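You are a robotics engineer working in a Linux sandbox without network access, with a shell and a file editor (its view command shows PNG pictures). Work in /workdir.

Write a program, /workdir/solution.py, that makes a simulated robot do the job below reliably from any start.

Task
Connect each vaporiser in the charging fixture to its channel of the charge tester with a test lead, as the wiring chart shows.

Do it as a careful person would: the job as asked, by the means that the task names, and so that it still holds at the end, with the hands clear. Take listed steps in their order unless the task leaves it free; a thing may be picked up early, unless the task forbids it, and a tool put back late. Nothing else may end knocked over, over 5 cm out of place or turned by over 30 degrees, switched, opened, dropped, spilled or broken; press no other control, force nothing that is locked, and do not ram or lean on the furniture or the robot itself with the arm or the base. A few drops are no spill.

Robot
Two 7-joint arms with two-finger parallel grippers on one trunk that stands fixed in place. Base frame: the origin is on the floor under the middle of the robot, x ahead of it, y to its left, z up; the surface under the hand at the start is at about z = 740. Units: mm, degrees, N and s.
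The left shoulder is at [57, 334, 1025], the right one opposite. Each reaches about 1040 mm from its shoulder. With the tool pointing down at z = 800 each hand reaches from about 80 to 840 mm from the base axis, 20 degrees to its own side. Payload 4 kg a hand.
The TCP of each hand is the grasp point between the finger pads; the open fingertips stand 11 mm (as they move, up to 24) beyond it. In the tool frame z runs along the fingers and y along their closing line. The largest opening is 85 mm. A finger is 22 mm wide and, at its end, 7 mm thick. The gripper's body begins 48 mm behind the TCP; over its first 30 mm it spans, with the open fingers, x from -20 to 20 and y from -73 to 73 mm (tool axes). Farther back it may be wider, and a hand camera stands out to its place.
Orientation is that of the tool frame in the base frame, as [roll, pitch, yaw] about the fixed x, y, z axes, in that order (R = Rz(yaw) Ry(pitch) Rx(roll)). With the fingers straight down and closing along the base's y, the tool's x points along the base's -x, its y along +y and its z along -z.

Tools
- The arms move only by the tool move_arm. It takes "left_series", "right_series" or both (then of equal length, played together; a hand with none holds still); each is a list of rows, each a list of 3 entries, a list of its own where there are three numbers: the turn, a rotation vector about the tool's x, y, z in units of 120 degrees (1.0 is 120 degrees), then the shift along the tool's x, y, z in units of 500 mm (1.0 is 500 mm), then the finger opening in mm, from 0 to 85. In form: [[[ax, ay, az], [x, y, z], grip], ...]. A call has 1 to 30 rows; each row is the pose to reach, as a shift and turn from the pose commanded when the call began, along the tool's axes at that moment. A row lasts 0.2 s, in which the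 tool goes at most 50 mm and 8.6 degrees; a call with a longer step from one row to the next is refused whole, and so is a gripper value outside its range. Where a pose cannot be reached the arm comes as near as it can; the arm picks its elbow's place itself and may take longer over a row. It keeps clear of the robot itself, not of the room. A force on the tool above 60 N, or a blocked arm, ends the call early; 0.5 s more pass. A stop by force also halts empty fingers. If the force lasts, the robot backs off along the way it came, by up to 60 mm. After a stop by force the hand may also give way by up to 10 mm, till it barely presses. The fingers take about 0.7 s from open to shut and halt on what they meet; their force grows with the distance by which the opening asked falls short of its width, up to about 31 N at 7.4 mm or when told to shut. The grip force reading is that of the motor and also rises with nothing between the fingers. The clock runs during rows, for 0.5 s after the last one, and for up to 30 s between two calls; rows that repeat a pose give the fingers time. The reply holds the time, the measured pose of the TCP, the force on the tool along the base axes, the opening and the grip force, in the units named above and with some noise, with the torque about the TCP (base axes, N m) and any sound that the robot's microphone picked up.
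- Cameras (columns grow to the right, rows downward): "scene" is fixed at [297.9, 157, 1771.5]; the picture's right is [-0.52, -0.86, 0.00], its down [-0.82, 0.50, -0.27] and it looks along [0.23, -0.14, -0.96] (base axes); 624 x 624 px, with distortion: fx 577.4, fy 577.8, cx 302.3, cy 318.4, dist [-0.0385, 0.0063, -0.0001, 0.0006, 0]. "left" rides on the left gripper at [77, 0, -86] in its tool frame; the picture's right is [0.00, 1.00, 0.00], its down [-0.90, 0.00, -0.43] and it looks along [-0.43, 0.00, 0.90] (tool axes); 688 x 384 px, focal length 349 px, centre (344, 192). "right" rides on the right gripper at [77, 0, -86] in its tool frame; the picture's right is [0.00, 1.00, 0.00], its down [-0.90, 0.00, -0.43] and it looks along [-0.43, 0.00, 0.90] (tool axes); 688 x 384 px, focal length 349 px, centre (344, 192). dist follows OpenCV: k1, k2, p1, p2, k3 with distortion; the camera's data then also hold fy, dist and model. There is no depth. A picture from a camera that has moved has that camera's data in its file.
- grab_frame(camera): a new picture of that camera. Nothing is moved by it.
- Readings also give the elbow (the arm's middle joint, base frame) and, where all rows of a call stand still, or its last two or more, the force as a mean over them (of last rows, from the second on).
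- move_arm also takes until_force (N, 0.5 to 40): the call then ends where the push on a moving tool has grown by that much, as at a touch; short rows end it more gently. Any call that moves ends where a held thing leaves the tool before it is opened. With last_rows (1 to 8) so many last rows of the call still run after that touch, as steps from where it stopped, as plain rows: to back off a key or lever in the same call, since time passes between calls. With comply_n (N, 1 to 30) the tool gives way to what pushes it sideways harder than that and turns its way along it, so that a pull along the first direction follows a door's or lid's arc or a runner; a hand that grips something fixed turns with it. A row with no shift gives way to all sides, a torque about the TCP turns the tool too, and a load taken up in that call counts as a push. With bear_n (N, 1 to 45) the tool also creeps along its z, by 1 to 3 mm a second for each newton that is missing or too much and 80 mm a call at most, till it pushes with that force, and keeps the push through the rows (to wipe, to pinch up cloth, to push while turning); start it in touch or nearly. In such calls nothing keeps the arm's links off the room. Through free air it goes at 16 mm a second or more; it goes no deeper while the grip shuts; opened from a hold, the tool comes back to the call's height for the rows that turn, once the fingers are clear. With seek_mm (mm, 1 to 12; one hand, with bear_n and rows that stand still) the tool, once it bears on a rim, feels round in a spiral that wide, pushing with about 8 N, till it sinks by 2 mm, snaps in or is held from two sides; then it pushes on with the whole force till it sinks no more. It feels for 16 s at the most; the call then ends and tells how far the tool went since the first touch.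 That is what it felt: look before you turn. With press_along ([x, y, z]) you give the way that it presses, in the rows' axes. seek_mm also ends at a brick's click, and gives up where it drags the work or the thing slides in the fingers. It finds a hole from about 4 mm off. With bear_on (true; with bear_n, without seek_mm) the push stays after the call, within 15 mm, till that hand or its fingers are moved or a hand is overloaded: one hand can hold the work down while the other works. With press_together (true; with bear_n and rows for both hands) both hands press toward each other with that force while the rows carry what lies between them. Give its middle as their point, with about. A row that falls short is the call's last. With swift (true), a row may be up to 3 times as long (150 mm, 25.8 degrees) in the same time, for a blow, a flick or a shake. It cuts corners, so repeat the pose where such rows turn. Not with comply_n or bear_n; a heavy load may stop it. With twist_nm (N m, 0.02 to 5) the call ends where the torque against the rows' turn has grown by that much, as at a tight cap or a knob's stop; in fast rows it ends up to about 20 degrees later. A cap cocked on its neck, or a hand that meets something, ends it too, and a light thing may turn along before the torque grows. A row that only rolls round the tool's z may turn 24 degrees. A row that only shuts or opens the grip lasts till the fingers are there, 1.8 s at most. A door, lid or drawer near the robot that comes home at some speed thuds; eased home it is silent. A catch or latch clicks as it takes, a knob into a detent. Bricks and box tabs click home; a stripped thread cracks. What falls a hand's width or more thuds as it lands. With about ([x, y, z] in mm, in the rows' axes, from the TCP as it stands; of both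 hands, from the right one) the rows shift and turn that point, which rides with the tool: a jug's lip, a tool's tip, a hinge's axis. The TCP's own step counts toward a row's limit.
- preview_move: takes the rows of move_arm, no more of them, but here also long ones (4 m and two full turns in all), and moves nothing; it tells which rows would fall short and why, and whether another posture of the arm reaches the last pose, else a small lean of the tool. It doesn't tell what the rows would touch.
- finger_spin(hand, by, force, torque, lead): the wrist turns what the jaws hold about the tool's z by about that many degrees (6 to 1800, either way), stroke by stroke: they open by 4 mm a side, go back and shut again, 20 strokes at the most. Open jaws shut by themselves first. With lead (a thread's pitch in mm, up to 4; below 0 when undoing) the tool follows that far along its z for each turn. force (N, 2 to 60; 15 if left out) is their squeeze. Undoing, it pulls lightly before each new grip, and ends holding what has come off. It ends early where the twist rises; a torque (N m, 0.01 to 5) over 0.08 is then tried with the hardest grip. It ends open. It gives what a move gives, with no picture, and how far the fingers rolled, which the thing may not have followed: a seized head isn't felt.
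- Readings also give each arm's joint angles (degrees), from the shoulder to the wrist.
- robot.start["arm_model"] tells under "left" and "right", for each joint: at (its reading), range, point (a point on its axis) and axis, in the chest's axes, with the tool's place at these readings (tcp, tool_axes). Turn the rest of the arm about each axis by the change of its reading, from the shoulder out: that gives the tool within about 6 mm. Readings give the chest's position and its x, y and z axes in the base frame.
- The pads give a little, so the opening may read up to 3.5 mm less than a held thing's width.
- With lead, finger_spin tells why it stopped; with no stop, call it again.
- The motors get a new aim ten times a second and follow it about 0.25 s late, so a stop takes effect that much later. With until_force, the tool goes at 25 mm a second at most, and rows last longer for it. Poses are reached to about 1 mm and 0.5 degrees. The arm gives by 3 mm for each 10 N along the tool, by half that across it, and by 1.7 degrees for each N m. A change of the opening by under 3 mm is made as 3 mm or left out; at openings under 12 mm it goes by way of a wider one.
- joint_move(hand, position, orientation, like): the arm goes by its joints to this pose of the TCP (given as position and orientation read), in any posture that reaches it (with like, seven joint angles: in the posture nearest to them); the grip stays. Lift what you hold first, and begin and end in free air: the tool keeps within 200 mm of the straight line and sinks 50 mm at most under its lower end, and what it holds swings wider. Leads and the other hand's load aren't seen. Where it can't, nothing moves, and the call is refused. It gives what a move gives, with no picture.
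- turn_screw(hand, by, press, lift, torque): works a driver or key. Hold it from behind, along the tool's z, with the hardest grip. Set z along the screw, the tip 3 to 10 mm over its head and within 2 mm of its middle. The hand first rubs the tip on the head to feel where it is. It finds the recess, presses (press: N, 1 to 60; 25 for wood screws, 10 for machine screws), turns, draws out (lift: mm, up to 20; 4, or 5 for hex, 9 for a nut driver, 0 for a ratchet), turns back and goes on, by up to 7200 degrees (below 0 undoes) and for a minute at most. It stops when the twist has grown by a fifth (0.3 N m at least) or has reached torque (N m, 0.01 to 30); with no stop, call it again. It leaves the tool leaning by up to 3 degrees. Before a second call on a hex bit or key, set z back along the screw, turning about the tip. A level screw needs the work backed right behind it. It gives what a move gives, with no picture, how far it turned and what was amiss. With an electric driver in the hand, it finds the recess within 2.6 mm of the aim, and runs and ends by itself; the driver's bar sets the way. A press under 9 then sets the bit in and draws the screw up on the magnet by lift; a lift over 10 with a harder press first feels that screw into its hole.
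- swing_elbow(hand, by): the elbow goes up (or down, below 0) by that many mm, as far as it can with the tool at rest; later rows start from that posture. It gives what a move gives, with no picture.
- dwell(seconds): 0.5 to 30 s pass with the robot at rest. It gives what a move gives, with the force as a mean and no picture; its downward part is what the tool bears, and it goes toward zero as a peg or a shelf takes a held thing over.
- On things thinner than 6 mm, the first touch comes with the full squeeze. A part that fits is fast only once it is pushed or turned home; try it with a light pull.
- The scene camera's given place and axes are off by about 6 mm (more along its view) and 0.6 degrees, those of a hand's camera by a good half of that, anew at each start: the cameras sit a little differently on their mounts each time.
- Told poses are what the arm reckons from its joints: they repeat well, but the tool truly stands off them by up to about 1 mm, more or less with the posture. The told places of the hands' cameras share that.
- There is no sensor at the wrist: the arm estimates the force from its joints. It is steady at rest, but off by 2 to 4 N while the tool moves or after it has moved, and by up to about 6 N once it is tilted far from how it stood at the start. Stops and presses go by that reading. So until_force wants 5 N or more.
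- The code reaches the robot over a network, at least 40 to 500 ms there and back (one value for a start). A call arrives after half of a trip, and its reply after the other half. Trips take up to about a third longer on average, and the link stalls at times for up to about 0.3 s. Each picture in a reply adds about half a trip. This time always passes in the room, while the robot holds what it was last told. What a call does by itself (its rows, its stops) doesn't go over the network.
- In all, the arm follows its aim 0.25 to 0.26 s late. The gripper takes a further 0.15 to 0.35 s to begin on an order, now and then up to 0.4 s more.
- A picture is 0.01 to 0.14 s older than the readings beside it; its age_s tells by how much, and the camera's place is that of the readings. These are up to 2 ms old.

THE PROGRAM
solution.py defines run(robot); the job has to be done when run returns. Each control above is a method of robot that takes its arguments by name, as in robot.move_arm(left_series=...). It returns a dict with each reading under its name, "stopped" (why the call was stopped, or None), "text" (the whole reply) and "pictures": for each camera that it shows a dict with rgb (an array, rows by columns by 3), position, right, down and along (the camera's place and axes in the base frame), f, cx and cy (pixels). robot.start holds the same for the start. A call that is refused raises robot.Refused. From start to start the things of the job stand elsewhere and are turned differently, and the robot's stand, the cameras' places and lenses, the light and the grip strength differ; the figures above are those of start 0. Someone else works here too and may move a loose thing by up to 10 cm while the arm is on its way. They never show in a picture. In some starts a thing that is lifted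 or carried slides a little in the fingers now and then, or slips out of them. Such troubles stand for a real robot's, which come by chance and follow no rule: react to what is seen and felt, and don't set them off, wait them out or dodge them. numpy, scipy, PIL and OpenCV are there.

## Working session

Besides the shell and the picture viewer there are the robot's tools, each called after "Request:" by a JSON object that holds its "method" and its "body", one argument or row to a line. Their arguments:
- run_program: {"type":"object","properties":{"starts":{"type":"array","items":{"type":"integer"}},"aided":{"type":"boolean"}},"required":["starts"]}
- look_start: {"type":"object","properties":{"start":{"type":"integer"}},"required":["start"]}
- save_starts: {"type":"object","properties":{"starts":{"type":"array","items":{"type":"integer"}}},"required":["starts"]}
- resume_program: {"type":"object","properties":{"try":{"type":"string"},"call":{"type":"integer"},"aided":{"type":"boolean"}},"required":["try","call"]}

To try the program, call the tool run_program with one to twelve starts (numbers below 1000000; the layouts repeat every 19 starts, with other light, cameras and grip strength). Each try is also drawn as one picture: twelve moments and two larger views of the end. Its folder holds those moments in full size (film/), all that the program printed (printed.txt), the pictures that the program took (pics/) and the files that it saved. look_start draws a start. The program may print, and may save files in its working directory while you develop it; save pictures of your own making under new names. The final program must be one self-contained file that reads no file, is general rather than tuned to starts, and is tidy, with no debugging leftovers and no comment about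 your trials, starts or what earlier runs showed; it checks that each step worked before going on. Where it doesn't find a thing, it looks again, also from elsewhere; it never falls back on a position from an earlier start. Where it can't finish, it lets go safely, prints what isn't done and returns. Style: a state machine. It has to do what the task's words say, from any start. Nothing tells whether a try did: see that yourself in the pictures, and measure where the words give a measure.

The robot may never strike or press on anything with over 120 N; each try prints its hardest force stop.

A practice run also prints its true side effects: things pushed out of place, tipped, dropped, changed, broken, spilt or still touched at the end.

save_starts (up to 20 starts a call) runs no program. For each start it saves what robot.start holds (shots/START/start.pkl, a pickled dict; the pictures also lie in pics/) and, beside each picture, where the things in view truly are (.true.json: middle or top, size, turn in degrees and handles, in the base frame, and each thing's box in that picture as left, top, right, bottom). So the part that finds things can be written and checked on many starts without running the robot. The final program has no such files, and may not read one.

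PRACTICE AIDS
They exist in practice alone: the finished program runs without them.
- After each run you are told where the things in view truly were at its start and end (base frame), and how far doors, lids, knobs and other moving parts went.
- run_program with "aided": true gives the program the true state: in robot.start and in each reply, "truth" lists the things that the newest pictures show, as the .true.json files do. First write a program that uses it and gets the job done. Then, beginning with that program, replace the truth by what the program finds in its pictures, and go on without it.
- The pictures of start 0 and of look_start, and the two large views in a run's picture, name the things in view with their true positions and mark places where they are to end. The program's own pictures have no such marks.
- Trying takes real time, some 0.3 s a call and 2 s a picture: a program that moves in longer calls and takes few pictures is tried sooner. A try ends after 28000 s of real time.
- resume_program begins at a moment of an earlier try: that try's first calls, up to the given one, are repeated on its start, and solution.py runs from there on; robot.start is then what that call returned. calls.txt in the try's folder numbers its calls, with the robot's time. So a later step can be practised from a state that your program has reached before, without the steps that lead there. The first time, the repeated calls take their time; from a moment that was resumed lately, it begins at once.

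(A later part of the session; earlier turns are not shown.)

```bash
cd /workdir && cat src/d_leads.py src/e_room.py dev/rec.py dev/tail.py
```

```text
# ---------------------------------------------------------------- leads on the mat

RELIEF = 9.0            # length of the sleeve behind a plug's body
CABLE = 3.5
CABLE_LENGTH = 420.0    # from sleeve to sleeve
SPAN = CABLE_LENGTH + 2.0 * RELIEF + (SMALL.length + LARGE.length) / 2.0     # between the plugs of a taut lead


@dataclass(eq=False)
class Plug:
    """A plug lying flat; its place is the middle of its body and its heading that of its nose."""
    kind: Kind
    place: np.ndarray
    heading: float
    score: float = 0.0

    def point(self, ahead, left=0.0):
        return self.place + np.multiply.outer(ahead, unit(self.heading)) + np.multiply.outer(left, unit(self.heading + 90.0))

    @property
    def tail(self):
        return self.point(-self.kind.length / 2.0 - RELIEF)


def unhidden(view):
    """Pixels that the hand's own fingers leave free."""
    tip, half = fingertip(view.opening), view.opening / 2.0
    corners = view.project(view.tool.to_base([[-11, -half, tip], [-11, half, tip], [11, 0, tip]]))
    rows, columns = np.indices(view.rgb.shape[:2])
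    return (rows < corners[2, 1] - 4) | ((columns > corners[0, 0] + 1) & (columns < corners[1, 0] - 1))


def against_mat(view):
    """Each pixel's red, green and blue as multiples of the green mat's, which fills most of the view."""
    smooth = cv2.GaussianBlur(view.rgb.astype(np.float32), (0, 0), 0.6) + 6.0
    middle = smooth[20:240, 190:500].reshape(-1, 3)
    tint = middle[:, 1] / middle[:, 0]
    low, high = np.percentile(tint, [50, 80])
    return smooth / np.median(middle[(tint >= low) & (tint <= high)], axis=0)


def whiteness(view):
    """0 on the mat and 1 on a lead or any other pale thing."""
    red, green, _ = cv2.split(against_mat(view))
    return np.clip((np.log(red / green) - 0.07) / 0.2, 0.0, 1.0) * np.clip((green - 0.3) / 0.2, 0.0, 1.0)


def bareness(view):
    """Where the view shows the bare mat, lit or shaded."""
    red, green, blue = cv2.split(cv2.blur(against_mat(view), (3, 3)))
    return (np.abs(np.log(red / green)) < 0.2) & (np.abs(np.log(blue / green)) < 0.15) & (green > 0.35)


def plug_probes(kind, slant):
    """Points (ahead, left, up, from the body's middle) that must look white (+) or not (-), with weights.
    `slant` is the direction from the camera, in the same axes, per unit of depth."""
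    half_length, half_width = kind.length / 2.0, kind.width / 2.0
    swell = 0.36 * kind.height * np.abs(slant)
    long, wide, tip = half_length + swell[0], half_width + swell[1], half_length + kind.nose + abs(slant[0])
    groups = []

    def add(weight, aheads, lefts):
        points = np.array([(a, side * left, 0.0) for a in aheads for left in lefts for side in (-1.0, 1.0)])
        groups.append(np.c_[points, np.full(len(points), weight / len(points))])

    body = np.linspace(2.0 - half_length, half_length - 2.0, 7)
    add(0.15, body, [0.5 * half_width])
    add(0.3, body, [wide - 1.0])
    add(-0.3, body, [wide + 1.0])
    add(0.12, [1.0 - long], [4.2, half_width - 1.5])
    add(-0.2, [-long - 1.0, -long - 4.0], [4.6, half_width - 1.0])
    add(0.12, -half_length - np.array([3.0, 7.0, 11.0, 14.0]), [0.5])
    add(0.2, [tip - 1.0, tip - 3.5], [1.0, kind.nose_width / 2.0 - 1.5])
    add(-0.16, [tip + 1.0], [1.0, kind.nose_width / 2.0 - 1.5])
    add(-0.08, [tip + 4.0], [0.5])
    return np.concatenate(groups)


def fit_plug(view, white, kind, near, headings, reach):
    """The plug of this kind that best fits a whiteness image around a place; a perfect fit scores 1."""
    def best_of(plug, turns, shifts):
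        best = Plug(kind, plug.place, plug.heading, -9.0)
        for heading in plug.heading + turns:
            axes = np.array([unit(heading), unit(heading + 90.0), UP])
            ray = axes @ (plug.place - view.place)
            probes = plug_probes(kind, ray[:2] / -ray[2])
            places = plug.place + np.array([(a, b, 0.0) for a in shifts for b in shifts]) @ axes
            seen = values_at(white, view.project(places[:, None] + probes[:, :3] @ axes))
            scores = 1.0 - np.abs(seen - (probes[:, 3] > 0)) @ np.abs(probes[:, 3])
            if scores.max() > best.score:
                best = Plug(kind, places[scores.argmax()], heading, scores.max())
        return best

    plug = best_of(Plug(kind, near, 0.0), np.asarray(headings, float), np.arange(-reach, reach + 0.1, 1.0))
    plug = best_of(plug, np.arange(-6.0, 6.1, 2.0), np.arange(-1.5, 1.6, 0.5))
    return best_of(plug, np.arange(-1.5, 1.6, 0.5), np.arange(-0.6, 0.61, 0.2))


def looks_seated(view, plug):
    """Whether a view from above shows a plug's body ending just where it does at this place."""
    white, kind = whiteness(view), plug.kind
    sides = np.array([-1.0, 1.0]) * (kind.width / 2.0 - 1.8)
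    body, behind = (np.mean([values_at(white, view.project(plug.point(ahead - kind.length / 2.0, sides))) for ahead in aheads])
                    for aheads in ((3.0, 6.0, 9.0), (-3.5, -5.0)))
    return body > 0.75 and behind < 0.45


def disc(width):
    return cv2.getStructuringElement(cv2.MORPH_ELLIPSE, (width, width))


def wider_than(mask, width):
    """The parts of a mask that a disc of this width fits into."""
    return cv2.morphologyEx(mask.astype(np.uint8), cv2.MORPH_OPEN, disc(width)) > 0


class MatMap:
    """Top view of the mat at one millimetre a cell, pieced together from views that look down on it."""

    def __init__(self, views, low, high, level):
        self.low, self.level = np.array(low, float), level
        cells = np.moveaxis(np.mgrid[low[0]:high[0], low[1]:high[1]], 0, -1)
        self.points = np.dstack([cells, np.full(cells.shape[:2], level + 2.5)])
        self.views, self.whites = views, [whiteness(view) for view in views]
        layers, faults = [], []
        for view, white in zip(views, self.whites):
            red = cv2.GaussianBlur(view.rgb[..., 0].astype(np.float32), (0, 0), 0.6)
            shine = red / (cv2.medianBlur(view.rgb[..., 0].copy(), 31) + 5.0)
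            layer = view.sample(np.dstack([white, shine, bareness(view), unhidden(view)]), self.points)
            layers.append(np.nan_to_num(layer))
            faults.append(np.where(layer[..., 3] > 0.99, np.abs(view.project(self.points)[..., 1] - 135.0), np.inf))
        self.source = np.argmin(faults, axis=0)
        self.seen = np.isfinite(np.min(faults, axis=0))
        layer = np.take_along_axis(np.array(layers), self.source[None, ..., None], axis=0)[0] * self.seen[..., None]
        self.white, self.shine, self.bare = layer[..., 0], layer[..., 1], layer[..., 2] > 0.5

    def extent(self):
        """The cells within the mat's outline."""
        joined = ~wider_than(~wider_than(self.bare, 7), 25)
        outline = cv2.convexHull(max(blobs(joined, 1), key=len).astype(np.int32))
        return cv2.fillConvexPoly(np.zeros(self.bare.shape, np.uint8), outline, 1) > 0

    def at(self, layer, points):
        cells = np.asarray(points)[..., :2] - self.low
        return ndimage.map_coordinates(layer.astype(np.float32, copy=False), [cells[..., 0], cells[..., 1]], order=1)

    def cell(self, points):
        """Index of the cells nearest to these points."""
        return tuple(np.clip(np.round(points[..., :2] - self.low).astype(int), 0, np.array(self.seen.shape) - 1).T)

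    def headroom(self, heights, points):
        """The least height of these points over the raised cells of a layer of heights."""
        under = heights[self.cell(points)]
        return np.min(points[:, 2] - self.level - under, where=under > 0.0, initial=np.inf)

    def clutter(self, plug):
        """How high leads lie in each cell, with this plug left out."""
        kind, white = plug.kind, (self.white > 0.5).astype(np.uint8)
        view = self.views[self.source[self.cell(plug.place)]]
        corners = [plug.point(a * (kind.length / 2.0 + RELIEF), b * (kind.width / 2.0 + 1.2)) + c * kind.height / 2.0 * UP
                   for a, b, c in itertools.product((-1, 1), repeat=3)]
        cells = view.meet(view.project(corners), UP, self.level + 2.5)[:, :2] - self.low
        cv2.fillConvexPoly(white, cv2.convexHull(np.round(16.0 * cells[:, ::-1]).astype(np.int32)), 0, shift=4)
        return np.where(wider_than(white, 9), LARGE.height, CABLE * cv2.medianBlur(white, 3))

    def plugs(self, where):
        """The plugs that lie flat in these cells, best fits first."""
        depth = cv2.distanceTransform(((self.white > 0.5) & self.seen).astype(np.uint8), cv2.DIST_L2, 5)
        depth = cv2.GaussianBlur(depth, (0, 0), 2.0) * where
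        peaks = np.argwhere((depth == ndimage.maximum_filter(depth, 9)) & (depth > 4.2) & (depth < 16.0))
        fits = []
        for cell in sorted(map(tuple, peaks), key=lambda cell: -depth[cell])[:40]:
            view, white = self.views[self.source[cell]], self.whites[self.source[cell]]
            near = self.low + cell
            if all(np.linalg.norm(plug.place[:2] - near) > 10.0 or plug.score < 0.75 for plug in fits):
                fits += [fit_plug(view, white, kind, np.r_[near, self.level + kind.height / 2.0], range(0, 360, 10), 6.0)
                         for kind in KINDS]
        plugs = []
        for plug in sorted(fits, key=lambda plug: -plug.score):
            if plug.score > 0.55 and all(np.linalg.norm(plug.place - other.place) > 12.0 for other in plugs):
                plugs.append(plug)
        return plugs

    def trace(self, plug, ends):
        """Follows every smooth white line from a plug for the length of a cable.
        Returns, for each of the plugs `ends`, the cost of the best way there."""
        stride, turns = 3.0, np.array([0.0, 3.5, -3.5, 8.0, -8.0, 14.0, -14.0, 22.0, -22.0])
        ridge = cv2.GaussianBlur(self.white * np.clip((self.shine - 1.05) / 0.45, 0.3, 1.0), (0, 0), 0.8)
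        ridge = np.minimum(ridge / 0.8, 1.0)
        places, headings, costs = plug.tail[None, :2], np.array([plug.heading + 180.0]), np.zeros(1)
        results = np.full(len(ends), np.inf)
        for count in range(1, int((CABLE_LENGTH + 25.0) / stride)):
            parents = np.repeat(np.arange(len(costs)), len(turns))
            turn = np.tile(turns, len(costs))
            headings = headings[parents] + turn
            places = places[parents] + stride * np.c_[np.cos(np.radians(headings)), np.sin(np.radians(headings))]
            costs = costs[parents] + 1.0 - self.at(ridge, places) + (turn / 18.0) ** 2
            order = np.argsort(costs)[:6000]
            keys = np.round(np.c_[places[order] / 1.2, headings[order] / 6.0]) @ [1e6, 1e3, 1.0]
            keep = order[np.sort(np.unique(keys, return_index=True)[1])[:1200]]
            places, headings, costs = places[keep], headings[keep], costs[keep]
            if count * stride > CABLE_LENGTH - 60.0:
                for k, end in enumerate(ends):
                    gaps = end.tail[:2] - places
                    length = count * stride + gaps @ unit(end.heading)[:2]
                    total = (costs + (np.linalg.norm(gaps, axis=1) / 2.5) ** 2 + (wrap(headings - end.heading) / 20.0) ** 2
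                             + 12.0 * np.log1p(((length - CABLE_LENGTH) / 12.0) ** 2))
                    results[k] = min(results[k], total.min())
        return results


# ---------------------------------------------------------------- room for the gripper

TALL = 115.0            # assumed height of anything else that stands on the mat
FINGER = 7.0            # thickness of a fingertip
HANDS_APART = 230.0     # least distance of two plugs that the hands can take together
TOW_HEIGHT = 150.0      # a lead is towed by one plug held this high, with the other
TOW_SPAN = 410.0        # trailing this far behind
SHOULDER = np.array([57.0, 334.0, 1025.0])
WRIST = np.array([0.0, 0.0, -309.5])


def within_reach(hand, pose):
    """Whether the wrist is neither too near its shoulder nor too far from it."""
    return 262.0 < np.linalg.norm(pose.to_base(WRIST) - SHOULDER * [1.0, SIDE[hand], 1.0]) < 720.0


def gripper_hull(opening):
    """Points on the outside of the fingers, their links and the camera, in the tool frame."""
    half, rise = opening / 2.0, np.arange(0.0, 112.0, 3.0)
    levels = [0.0, 10.0, 37.0, 45.0, 51.0, 87.0, 111.0]
    across = np.interp(rise, levels, half + np.array([7.0, 14.0, 17.0, 31.0, 31.0, 61.0 - half / 2.0, 61.0 - half / 2.0]))
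    along = np.interp(rise, levels, [7.0, 11.0, 11.0, 20.0, 20.0, 20.0, 45.0])
    shares = [(a, b) for a in (-1.0, 0.0, 1.0) for b in (-1.0, -0.5, 0.0, 0.5, 1.0)]
    rings = [np.c_[a * along, b * across, fingertip(opening) - rise] for a, b in shares]
    camera = [CAMERA_PLACE + [25.0 * a, 25.0 * b, 24.0] for a, b in shares]
    return np.concatenate(rings + [camera])


def fingertip_sweep(opening, width):
    """Points that the ends of the fingers pass over as they shut on a thing of this width."""
    lefts = np.arange(width / 2.0 + 1.0, opening / 2.0 + FINGER + 0.1, 1.0)
    return np.array([(x, side * y, fingertip(opening)) for x in (-7.0, -3.5, 0.0, 3.5, 7.0) for y in lefts for side in (-1, 1)])


@dataclass
class Grasp:
    plug: Plug
    pose: Pose
    opening: float
    cost: float


class Room:
    """How high the fixture, the tester, seated plugs and other things stand over each cell of a map."""

    def __init__(self, mat_map, rows, seated):
        self.map, self.level = mat_map, mat_map.level
        heights, behind = np.zeros(mat_map.bare.shape), np.zeros(mat_map.bare.shape, bool)
        for kind, row in rows.items():
            ahead, left = ((mat_map.points - row.middle) @ unit(row.heading + turn) for turn in (0.0, 90.0))
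            heights[(ahead > 0.0) & (np.abs(left) < kind.housing[0])] = kind.housing[1]
            behind |= (ahead > 0.0) & (np.abs(left) < kind.housing[0] + 25.0)
            for index in seated[kind]:
                beside = np.abs(left - (2 - index) * kind.pitch) < kind.width / 2.0
                heights[beside & (ahead <= 0.0) & (ahead > -45.0)] = SOCKET_HEIGHT + kind.height / 2.0
        extent = mat_map.extent()
        others = wider_than(mat_map.seen & ~mat_map.bare & ~behind, 27)
        self.floor = ndimage.minimum_filter(extent & ~others, 9) & ~behind
        heights[others & ndimage.minimum_filter(extent, 21)] = TALL
        self.heights = ndimage.maximum_filter(heights, 3)
        self.berth = ndimage.maximum_filter(heights, 7)

    def plan_grasp(self, plug, close_up=None):
        """The best way to take a plug by its sides, or None. Leaning the tool keeps it off the fixture
        and the wrist off the shoulder; the fingertips stay above any lead that lies beside the plug."""
        kind, mat_map, best = plug.kind, close_up or self.map, None
        clutter, spot = mat_map.clutter(plug), plug.point(-kind.setback)
        tips = [(x, y * (kind.width / 2.0 + FINGER), fingertip(kind.width)) for x in (-9.0, 9.0) for y in (-1.0, 1.0)]
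        for roll, tilt, play in itertools.product((0, 4, -4, 8, -8, 11, -11, 13, -13, 15, -15), (0, 10, 20), (5.0, 3.0, 2.0)):
            opening = kind.width + 2.0 * play
            pose = Pose(spot, wrist_yaw(kind.hand, plug.heading), tilt, roll)
            pose = pose.shifted(spot - pose.to_base([0.0, 0.0, fingertip(opening)]))
            hull = pose.to_base(gripper_hull(opening))
            # Leaning fingers need all the depth they can get, so the lower one rests on the mat.
            sink = min(pose.to_base(tips)[:, 2].min() - self.level + (0.8 if roll else -0.7),
                       mat_map.headroom(clutter, pose.to_base(fingertip_sweep(opening, kind.width))) - 0.6,
                       self.map.headroom(self.heights, hull))
            pose = pose.shifted(-sink * UP)
            pads = pose.to_base([[0.0, side * kind.width / 2.0, fingertip(kind.width)] for side in (-1, 1)])
            bite = self.level + kind.height - pads[:, 2].max()
            tight = self.map.headroom(self.berth, hull) < sink + 1.0
            cost = (3.0 * max(kind.height - 0.7 - bite, 0.0) + 0.8 * abs(roll) + 0.4 * tilt + 2.0 * (5.0 - play)
                    + 12.0 * tight)
            if bite > 3.0 and within_reach(kind.hand, pose) and (best is None or cost < best.cost):
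                best = Grasp(plug, pose, opening, cost)
        return best

    def crowding(self, plug):
        """For each cell, how badly the plug would be hemmed in if it lay there instead."""
        def shortfall(free, wanted):
            return np.maximum(wanted - cv2.distanceTransform(free.astype(np.uint8), cv2.DIST_L2, 5), 0.0)

        points, shoulder = self.map.points[..., :2], SHOULDER[:2] * [1.0, SIDE[plug.kind.hand]]
        return (shortfall(self.map.clutter(plug) == 0.0, 26.0) + shortfall(self.floor & self.map.seen, 30.0)
                + shortfall(self.heights < SMALL.housing[1], 75.0)
                + np.maximum(275.0 - np.linalg.norm(points - shoulder, axis=2), 0.0))

    def free_spot(self, plug, wanted, anchor):
        """Where to lay a plug: near a wanted place, with room for the fingers, and not too far from
        the other end of its lead, which is at the anchor."""
        points = self.map.points[..., :2]
        span = np.linalg.norm(points - anchor[:2], axis=2)
        cost = (np.linalg.norm(points - wanted[:2], axis=2) + 12.0 * self.crowding(plug)
                + 30.0 * np.maximum(span - (SPAN - 35.0), 0.0) + 30.0 * np.maximum(HANDS_APART + 30.0 - span, 0.0))
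        place = np.r_[points[np.unravel_index(cost.argmin(), cost.shape)], self.level + plug.kind.height / 2.0]
        return Plug(plug.kind, place, heading_of(place - anchor))

    def plan_tow(self, held, stuck):
        """Where to carry a held plug so that the lead's other plug is drawn to a free place, and that place."""
        crowding, hand, best = self.crowding(stuck), held.kind.hand, (np.inf, None, None)
        for turn, pull in itertools.product(range(-45, 46, 5), range(40, 161, 15)):
            way = unit(90.0 * SIDE[hand] + turn)
            freed, end = stuck.place + pull * way, stuck.place + (pull + TOW_SPAN) * way + TOW_HEIGHT * UP
            cost = 12.0 * crowding[self.map.cell(freed)] + pull + abs(turn)
            over_mat = self.floor[self.map.cell(end)]
            if over_mat and within_reach(hand, Pose(end + 20.0 * UP, heading_of(way))) and cost < best[0]:
                best = (cost, end, freed)
        return best[1:]

# ---- recording wrapper (development only)
import pickle as _pk, time as _tm
class _Rec:
    def __init__(s, robot):
        s._r = robot; s.start = robot.start; s.Refused = robot.Refused; s.log = []; s.last = robot.start; s.tag = ''; s.n = 0; s.truth = None
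    def __getattr__(s, name):
        f = getattr(s._r, name)
        def call(**kw):
            r = f(**kw); s.n += 1
            if name == 'grab_frame':
                c = kw['camera']; s.truth = r.get('truth')
                s.log.append(dict(tag=s.tag, cam=c, pic=r['pictures'][c], call=s.n, state={k: v for k, v in s.last.items() if k not in ('pictures', 'arm_model')}, truth=r.get('truth')))
            elif name != 'preview_move':
                s.last = r
                if (r.get('stopped') and 'until_force' not in kw) or (r.get('heard') and 'snap' not in str(r.get('heard'))): print('   [%d]' % s.n, name, 'stopped:', str(r.get('stopped'))[:90], 'heard:', r.get('heard'))
            return r
        return call
    def save(s):
        for l in s.log:
            l['pic'] = dict(l['pic']); l['pic']['png'] = cv2.imencode('.png', l['pic'].pop('rgb'))[1]
        _pk.dump(s.log, open('log.pkl', 'wb'))

# ---- debug tail (development only)
import builtins as _b, re as _re
_out = open('log.txt', 'w')
def print(*a, **k): _b.print(_re.sub(r'np\.float\d+\(([^)]*)\)', r'\1', ' '.join(map(str, a))).replace('np.', '').replace("'", '').replace(', ', ','), flush=True, file=_out)
def _f(a): return np.round(np.asarray(a, float), 1).tolist()
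def _pp(p): return '%s y%.0f t%.0f r%.0f' % (_f(p.place), p.yaw, p.tilt, p.roll)
def _near(truth, name, place):
    c = [t for t in truth or [] if t['name'] == name]
    if not c: return None
    t = min(c, key=lambda t: np.linalg.norm(np.array(t['centre']) - place))
    return _f(np.array(t['centre']) - place), round(t['yaw'] + 90), t.get('tilt')
class _Job(Job):
    def work(s):
        R = s.rig.robot
        state = s.begin
        while state is not None:
            R.tag = name = state.__name__
            if name == 'survey' and (len(s.seated[LARGE]) >= _LEADS or s.surveys >= _SURVEYS): break
            t = _tm.time(); state = state()
            if name not in ('release', 'begin', 'find_bench', 'calibrate', 'read_wiring', 'survey') and (name, state and state.__name__) not in (('insert', 'release'), ('clear_up', 'survey'), ('lift', 'carry')): print('[%d] %.0fs %s -> %s' % (R.n, R.last['clock'], name, state and state.__name__), s.note(name), flush=True)
    def note(s, name):
        R = s.rig.robot
        if name == 'find_sockets': return [(_f(r.middle), round(r.heading, 1)) for r in s.rows.values()]
        if name == 'choose' and s.lead and s.open_links: return s.lead.sure, [(_pp(g.pose), g.opening, round(g.cost)) for g in s.grasps.values() if g]
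        if name == 'pick': return [(g and (_pp(g.pose), g.opening, round(g.plug.score, 2))) for g in s.grasps.values()], [(_f(h.inside), s.rig.width(k.hand), _f(s.rig.force(k.hand))) for k, h in s.holds.items()]
        if name in ('lift', 'carry'):
            out = []
            for k, h in s.holds.items():
                R.tag = 'dbg_' + name
                if _DBG and name == 'carry':
                    s.rig.look(k.hand); out.append(_near(R.truth, k.name + ' plug', s.rig.pose(k.hand).to_base(h.inside)))
                out.append(s.rig.width(k.hand))
            return out
        return ''
    def set_down(s, kind, wanted, anchor):
        spot = super().set_down(kind, wanted, anchor); print('    set_down', kind.name, _f(spot.place), round(spot.heading), 'anchor', _f(anchor)); return spot
    def push_home(s, kind, up, left, force):
        ok = super().push_home(kind, up, left, force)
        p = s.rig.pose(kind.hand); c = p.to_base(s.holds[kind].inside) - s.rows[kind].socket(s.link[kind])
        if not ok or up or left: print('    push', kind.name, up, left, ok, 'plug-socket', _f(c), 'tilt %.1f' % p.tilt, _f(s.rig.force(kind.hand)))
        return ok
_pair = pair_plugs
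def pair_plugs(*a):
    leads = _pair(*a)
    print('    leads', [([(int(p.place[0]), int(p.place[1]), round(p.score, 2)) for p in l.plugs.values()], l.sure) for l in leads])
    return leads
_tow = Room.plan_tow
def _pt(s, held, stuck):
    r = _tow(s, held, stuck); print('    tow', held.kind.name, 'stuck', _f(stuck.place), [x if x is None else _f(x) for x in r]); return r
Room.plan_tow = _pt
_ls = looks_seated
def looks_seated(view, plug):
    r = _ls(view, plug)
    if not r: print('    DOUBT', plug.kind.name, _f(plug.place))
    return r
_move = Rig.move
def _mv(s, paths, *a, **k):
    ok = _move(s, paths, *a, **k)
    if not ok and not s.reading['stopped']: print('    SHORT', {h: (_pp(s.pose(h)), _pp(p[-1] if isinstance(p, list) else p), s.reading[h + '_joint angles']) for h, p in paths.items()}, s.reading['text'][-200:])
    return ok
Rig.move = _mv
def run(robot):
    R = _Rec(robot)
    t = _tm.time()
    try: _Job(R).work()
    finally: R.save(); print('real', round(_tm.time() - t))
```

Request:
{"method": "run_program", "body": {
  "starts": [7,14,18,6,16,4],
  "aided": true
}}

```text
start 7: the program ran to its end; ended at 385 s after 284 calls; force stops 0; side effects: none; picture: runs/015_start7/film.png
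truly, at the start (base frame, mm): test lead middle [481.0, 17.0, 742.0]; small plug middle [520.0, 240.0, 744.0], turned -2.0 degrees; large plug middle [447.0, -211.0, 744.0], turned 170.0 degrees; test lead middle [503.0, -4.0, 743.0]; small plug middle [445.0, 217.0, 744.0], turned 16.0 degrees; large plug middle [562.0, -227.0, 744.0], turned -167.0 degrees; test lead middle [627.0, -18.0, 743.0]; small plug middle [646.0, 209.0, 746.0], turned -6.0 degrees; large plug middle [617.0, -249.0, 744.0], turned 177.0 degrees; test lead middle [537.0, 89.0, 743.0]; small plug middle [557.0, 316.0, 744.0], turned -5.0 degrees; large plug middle [517.0, -141.0, 745.0], turned 174.0 degrees; test lead middle [643.0, 47.0, 743.0]; small plug middle [632.0, 275.0, 744.0], turned 3.0 degrees; large plug middle [654.0, -183.0, 744.0], turned -177.0 degrees; pink vaporiser middle [642.0, -315.0, 795.0], turned -96.0 degrees
truly, at the end (base frame, mm): test lead middle [563.0, 168.0, 765.0]; small plug middle [644.0, 336.0, 780.0], turned -90.0 degrees; large plug middle [644.0, -2.0, 780.0], turned -90.0 degrees; test lead middle [561.0, 81.0, 756.0]; small plug middle [644.0, 240.0, 780.0], turned -90.0 degrees; large plug middle [644.0, -87.0, 780.0], turned -90.0 degrees; test lead middle [537.0, 45.0, 756.0]; small plug middle [644.0, 144.0, 780.0], turned -90.0 degrees; large plug middle [644.0, -44.0, 780.0], turned -90.0 degrees; test lead middle [550.0, 142.0, 757.0]; small plug middle [644.0, 288.0, 780.0], turned -90.0 degrees; large plug middle [644.0, 39.0, 780.0], turned -90.0 degrees; test lead middle [560.0, 30.0, 754.0]; small plug middle [643.0, 192.0, 780.0], turned -90.0 degrees; large plug middle [644.0, -129.0, 780.0], turned -90.0 degrees; pink vaporiser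 middle [642.0, -315.0, 795.0], turned -96.0 degrees

start 14: the program ran to its end; ended at 389 s after 301 calls; force stops 0; side effects: none; picture: runs/015_start14/film.png
truly, at the start (base frame, mm): test lead middle [432.0, -43.0, 743.0]; small plug middle [389.0, 181.0, 744.0], turned 11.0 degrees; large plug middle [472.0, -269.0, 744.0], turned -170.0 degrees; test lead middle [424.0, 46.0, 742.0]; small plug middle [461.0, 271.0, 744.0], turned -9.0 degrees; large plug middle [387.0, -182.0, 744.0], turned 171.0 degrees; test lead middle [585.0, -14.0, 742.0]; small plug middle [613.0, 213.0, 744.0], turned -7.0 degrees; large plug middle [559.0, -243.0, 744.0], turned 173.0 degrees; test lead middle [534.0, 39.0, 742.0]; small plug middle [551.0, 267.0, 744.0], turned -4.0 degrees; large plug middle [517.0, -192.0, 744.0], turned 176.0 degrees; test lead middle [626.0, 65.0, 742.0]; small plug middle [629.0, 294.0, 744.0], turned -1.0 degrees; large plug middle [620.0, -165.0, 744.0], turned 179.0 degrees; pink vaporiser middle [642.0, -365.0, 795.0], turned -96.0 degrees
truly, at the end (base frame, mm): test lead middle [540.0, 118.0, 756.0]; small plug middle [644.0, 238.0, 780.0], turned -90.0 degrees; large plug middle [644.0, -11.0, 780.0], turned -90.0 degrees; test lead middle [563.0, 118.0, 765.0]; small plug middle [644.0, 286.0, 780.0], turned -89.0 degrees; large plug middle [644.0, -53.0, 780.0], turned -90.0 degrees; test lead middle [618.0, -77.0, 777.0]; small plug middle [643.0, 92.0, 779.0], turned -82.0 degrees; large plug middle [643.0, -96.0, 779.0], turned -88.0 degrees; test lead middle [561.0, 27.0, 757.0]; small plug middle [644.0, 190.0, 780.0], turned -90.0 degrees; large plug middle [644.0, -137.0, 780.0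], turned -90.0 degrees; test lead middle [586.0, -7.0, 764.0]; small plug middle [644.0, 142.0, 780.0], turned -90.0 degrees; large plug middle [644.0, -179.0, 780.0], turned -91.0 degrees; pink vaporiser middle [642.0, -365.0, 795.0], turned -96.0 degrees

start 18: the program ran to its end; ended at 495 s after 365 calls; force stops 0; side effects: none; picture: runs/015_start18/film.png
truly, at the start (base frame, mm): test lead middle [420.0, 30.0, 742.0]; small plug middle [423.0, 259.0, 744.0], turned -1.0 degrees; large plug middle [417.0, -201.0, 744.0], turned 179.0 degrees; test lead middle [586.0, -125.0, 749.0]; small plug middle [667.0, 76.0, 794.0], turned -34.0 degrees; large plug middle [538.0, -348.0, 744.0], turned 173.0 degrees; test lead middle [466.0, -64.0, 742.0]; small plug middle [480.0, 164.0, 744.0], turned -3.0 degrees; large plug middle [454.0, -295.0, 744.0], turned 177.0 degrees; test lead middle [566.0, -68.0, 743.0]; small plug middle [551.0, 158.0, 744.0], turned 4.0 degrees; large plug middle [589.0, -295.0, 744.0], turned 179.0 degrees; test lead middle [617.0, 30.0, 742.0]; small plug middle [629.0, 258.0, 744.0], turned -2.0 degrees; large plug middle [606.0, -200.0, 744.0], turned 178.0 degrees; pink vaporiser middle [642.0, -415.0, 795.0], turned -96.0 degrees
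truly, at the end (base frame, mm): test lead middle [562.0, 68.0, 767.0]; small plug middle [644.0, 236.0, 780.0], turned -90.0 degrees; large plug middle [644.0, -103.0, 780.0], turned -90.0 degrees; test lead middle [561.0, -60.0, 755.0]; small plug middle [644.0, 92.0, 780.0], turned -89.0 degrees; large plug middle [644.0, -229.0, 780.0], turned -91.0 degrees; test lead middle [541.0, 64.0, 757.0]; small plug middle [644.0, 188.0, 780.0], turned -90.0 degrees; large plug middle [644.0, -61.0, 780.0], turned -90.0 degrees; test lead middle [539.0, -49.0, 760.0]; small plug middle [644.0, 44.0, 780.0], turned -90.0 degrees; large plug middle [644.0, -145.0, 780.0], turned -90.0 degrees; test lead middle [561.0, -25.0, 758.0]; small plug middle [643.0, 140.0, 781.0], turned -90.0 degrees; large plug middle [644.0, -187.0, 781.0], turned -90.0 degrees; pink vaporiser middle [642.0, -415.0, 795.0], turned -96.0 degrees

start 6: the program ran to its end; ended at 629 s after 418 calls; force stops 0; side effects: none; picture: runs/015_start6/film.png
truly, at the start (base frame, mm): test lead middle [330.0, 94.0, 742.0]; small plug middle [329.0, 323.0, 744.0], turned 0.0 degrees; large plug middle [331.0, -137.0, 744.0], turned -180.0 degrees; test lead middle [395.0, 131.0, 742.0]; small plug middle [401.0, 360.0, 744.0], turned -1.0 degrees; large plug middle [391.0, -100.0, 744.0], turned 179.0 degrees; test lead middle [478.0, 85.0, 742.0]; small plug middle [475.0, 313.0, 744.0], turned 1.0 degrees; large plug middle [481.0, -147.0, 744.0], turned -179.0 degrees; test lead middle [540.0, 74.0, 742.0]; small plug middle [513.0, 301.0, 744.0], turned 7.0 degrees; large plug middle [568.0, -155.0, 744.0], turned -169.0 degrees; test lead middle [567.0, 146.0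, 742.0]; small plug middle [563.0, 375.0, 744.0], turned 1.0 degrees; large plug middle [576.0, -85.0, 744.0], turned -174.0 degrees; pink vaporiser middle [592.0, -265.0, 795.0], turned -96.0 degrees
truly, at the end (base frame, mm): test lead middle [514.0, 218.0, 763.0]; small plug middle [594.0, 386.0, 780.0], turned -90.0 degrees; large plug middle [594.0, 47.0, 780.0], turned -91.0 degrees; test lead middle [492.0, 218.0, 755.0]; small plug middle [594.0, 338.0, 780.0], turned -90.0 degrees; large plug middle [594.0, 89.0, 780.0], turned -90.0 degrees; test lead middle [494.0, 60.0, 748.0]; small plug middle [477.0, 266.0, 744.0], turned 9.0 degrees; large plug middle [594.0, -37.0, 780.0], turned -90.0 degrees; test lead middle [477.0, 129.0, 755.0]; small plug middle [594.0, 290.0, 780.0], turned -90.0 degrees; large plug middle [481.0, -74.0, 747.0], turned -158.0 degrees; test lead middle [508.0, 81.0, 757.0]; small plug middle [594.0, 242.0, 780.0], turned -90.0 degrees; large plug middle [594.0, -79.0, 780.0], turned -90.0 degrees; pink vaporiser middle [592.0, -265.0, 795.0], turned -96.0 degrees

start 16: the program ran to its end; ended at 275 s after 217 calls; force stops 0; side effects: none; picture: runs/015_start16/film.png
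truly, at the start (base frame, mm): test lead middle [403.0, -9.0, 742.0]; small plug middle [433.0, 218.0, 744.0], turned -8.0 degrees; large plug middle [372.0, -238.0, 744.0], turned 173.0 degrees; test lead middle [393.0, 14.0, 743.0]; small plug middle [390.0, 238.0, 744.0], turned -9.0 degrees; large plug middle [393.0, -214.0, 744.0], turned 168.0 degrees; test lead middle [454.0, -77.0, 743.0]; small plug middle [514.0, 143.0, 744.0], turned -16.0 degrees; large plug middle [404.0, -303.0, 744.0], turned 166.0 degrees; test lead middle [567.0, -16.0, 742.0]; small plug middle [541.0, 212.0, 744.0], turned 6.0 degrees; large plug middle [592.0, -245.0, 744.0], turned -174.0 degrees; test lead middle [497.0, -51.0, 742.0]; small plug middle [476.0, 177.0, 744.0], turned 4.0 degrees; large plug middle [516.0, -281.0, 744.0], turned -175.0 degrees; pink vaporiser middle [642.0, -365.0, 795.0], turned -96.0 degrees
truly, at the end (base frame, mm): test lead middle [563.0, 119.0, 765.0]; small plug middle [644.0, 286.0, 780.0], turned -89.0 degrees; large plug middle [644.0, -53.0, 780.0], turned -90.0 degrees; test lead middle [541.0, 117.0, 756.0]; small plug middle [644.0, 238.0, 780.0], turned -90.0 degrees; large plug middle [644.0, -11.0, 780.0], turned -90.0 degrees; test lead middle [560.0, 27.0, 759.0]; small plug middle [644.0, 190.0, 780.0], turned -90.0 degrees; large plug middle [644.0, -137.0, 780.0], turned -90.0 degrees; test lead middle [543.0, -10.0, 754.0]; small plug middle [643.0, 95.0, 780.0], turned -92.0 degrees; large plug middle [644.0, -95.0, 780.0], turned -90.0 degrees; test lead middle [557.0, -17.0, 760.0]; small plug middle [644.0, 142.0, 780.0], turned -90.0 degrees; large plug middle [644.0, -178.0, 780.0], turned -90.0 degrees; pink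 vaporiser middle [642.0, -365.0, 795.0], turned -96.0 degrees

start 4: the program ran to its end; ended at 805 s after 568 calls; force stops 0; side effects: none; picture: runs/015_start4/film.png
truly, at the start (base frame, mm): test lead middle [352.0, -7.0, 742.0]; small plug middle [343.0, 221.0, 744.0], turned 2.0 degrees; large plug middle [361.0, -238.0, 744.0], turned -178.0 degrees; test lead middle [397.0, -16.0, 742.0]; small plug middle [392.0, 213.0, 744.0], turned 2.0 degrees; large plug middle [404.0, -247.0, 744.0], turned -179.0 degrees; test lead middle [443.0, 17.0, 742.0]; small plug middle [433.0, 245.0, 744.0], turned 3.0 degrees; large plug middle [456.0, -214.0, 744.0], turned -177.0 degrees; test lead middle [590.0, -98.0, 742.0]; small plug middle [583.0, 130.0, 746.0], turned 7.0 degrees; large plug middle [592.0, -329.0, 744.0], turned -177.0 degrees; test lead middle [572.0, -23.0, 742.0]; small plug middle [571.0, 205.0, 744.0], turned 1.0 degrees; large plug middle [570.0, -253.0, 744.0], turned 179.0 degrees; folded work shirt middle [616.0, 508.0, 769.0], turned -89.0 degrees
truly, at the end (base frame, mm): test lead middle [519.0, 62.0, 763.0]; small plug middle [594.0, 236.0, 780.0], turned -89.0 degrees; large plug middle [594.0, -103.0, 779.0], turned -90.0 degrees; test lead middle [491.0, 68.0, 755.0]; small plug middle [594.0, 188.0, 780.0], turned -90.0 degrees; large plug middle [594.0, -61.0, 780.0], turned -90.0 degrees; test lead middle [511.0, -24.0, 756.0]; small plug middle [594.0, 140.0, 780.0], turned -89.0 degrees; test lead middle [506.0, 26.0, 758.0]; small plug middle [473.0, 201.0, 749.0], turned 18.0 degrees; large plug middle [539.0, -107.0, 747.0], turned -113.0 degrees; test lead middle [530.0, -61.0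, 757.0]; small plug middle [594.0, 92.0, 780.0], turned -89.0 degrees; large plug middle [594.0, -229.0, 780.0], turned -91.0 degrees; wiring chart middle [841.0, -58.0, 873.0], turned -85.0 degrees; pink vaporiser middle [592.0, -415.0, 795.0], turned -96.0 degrees
```

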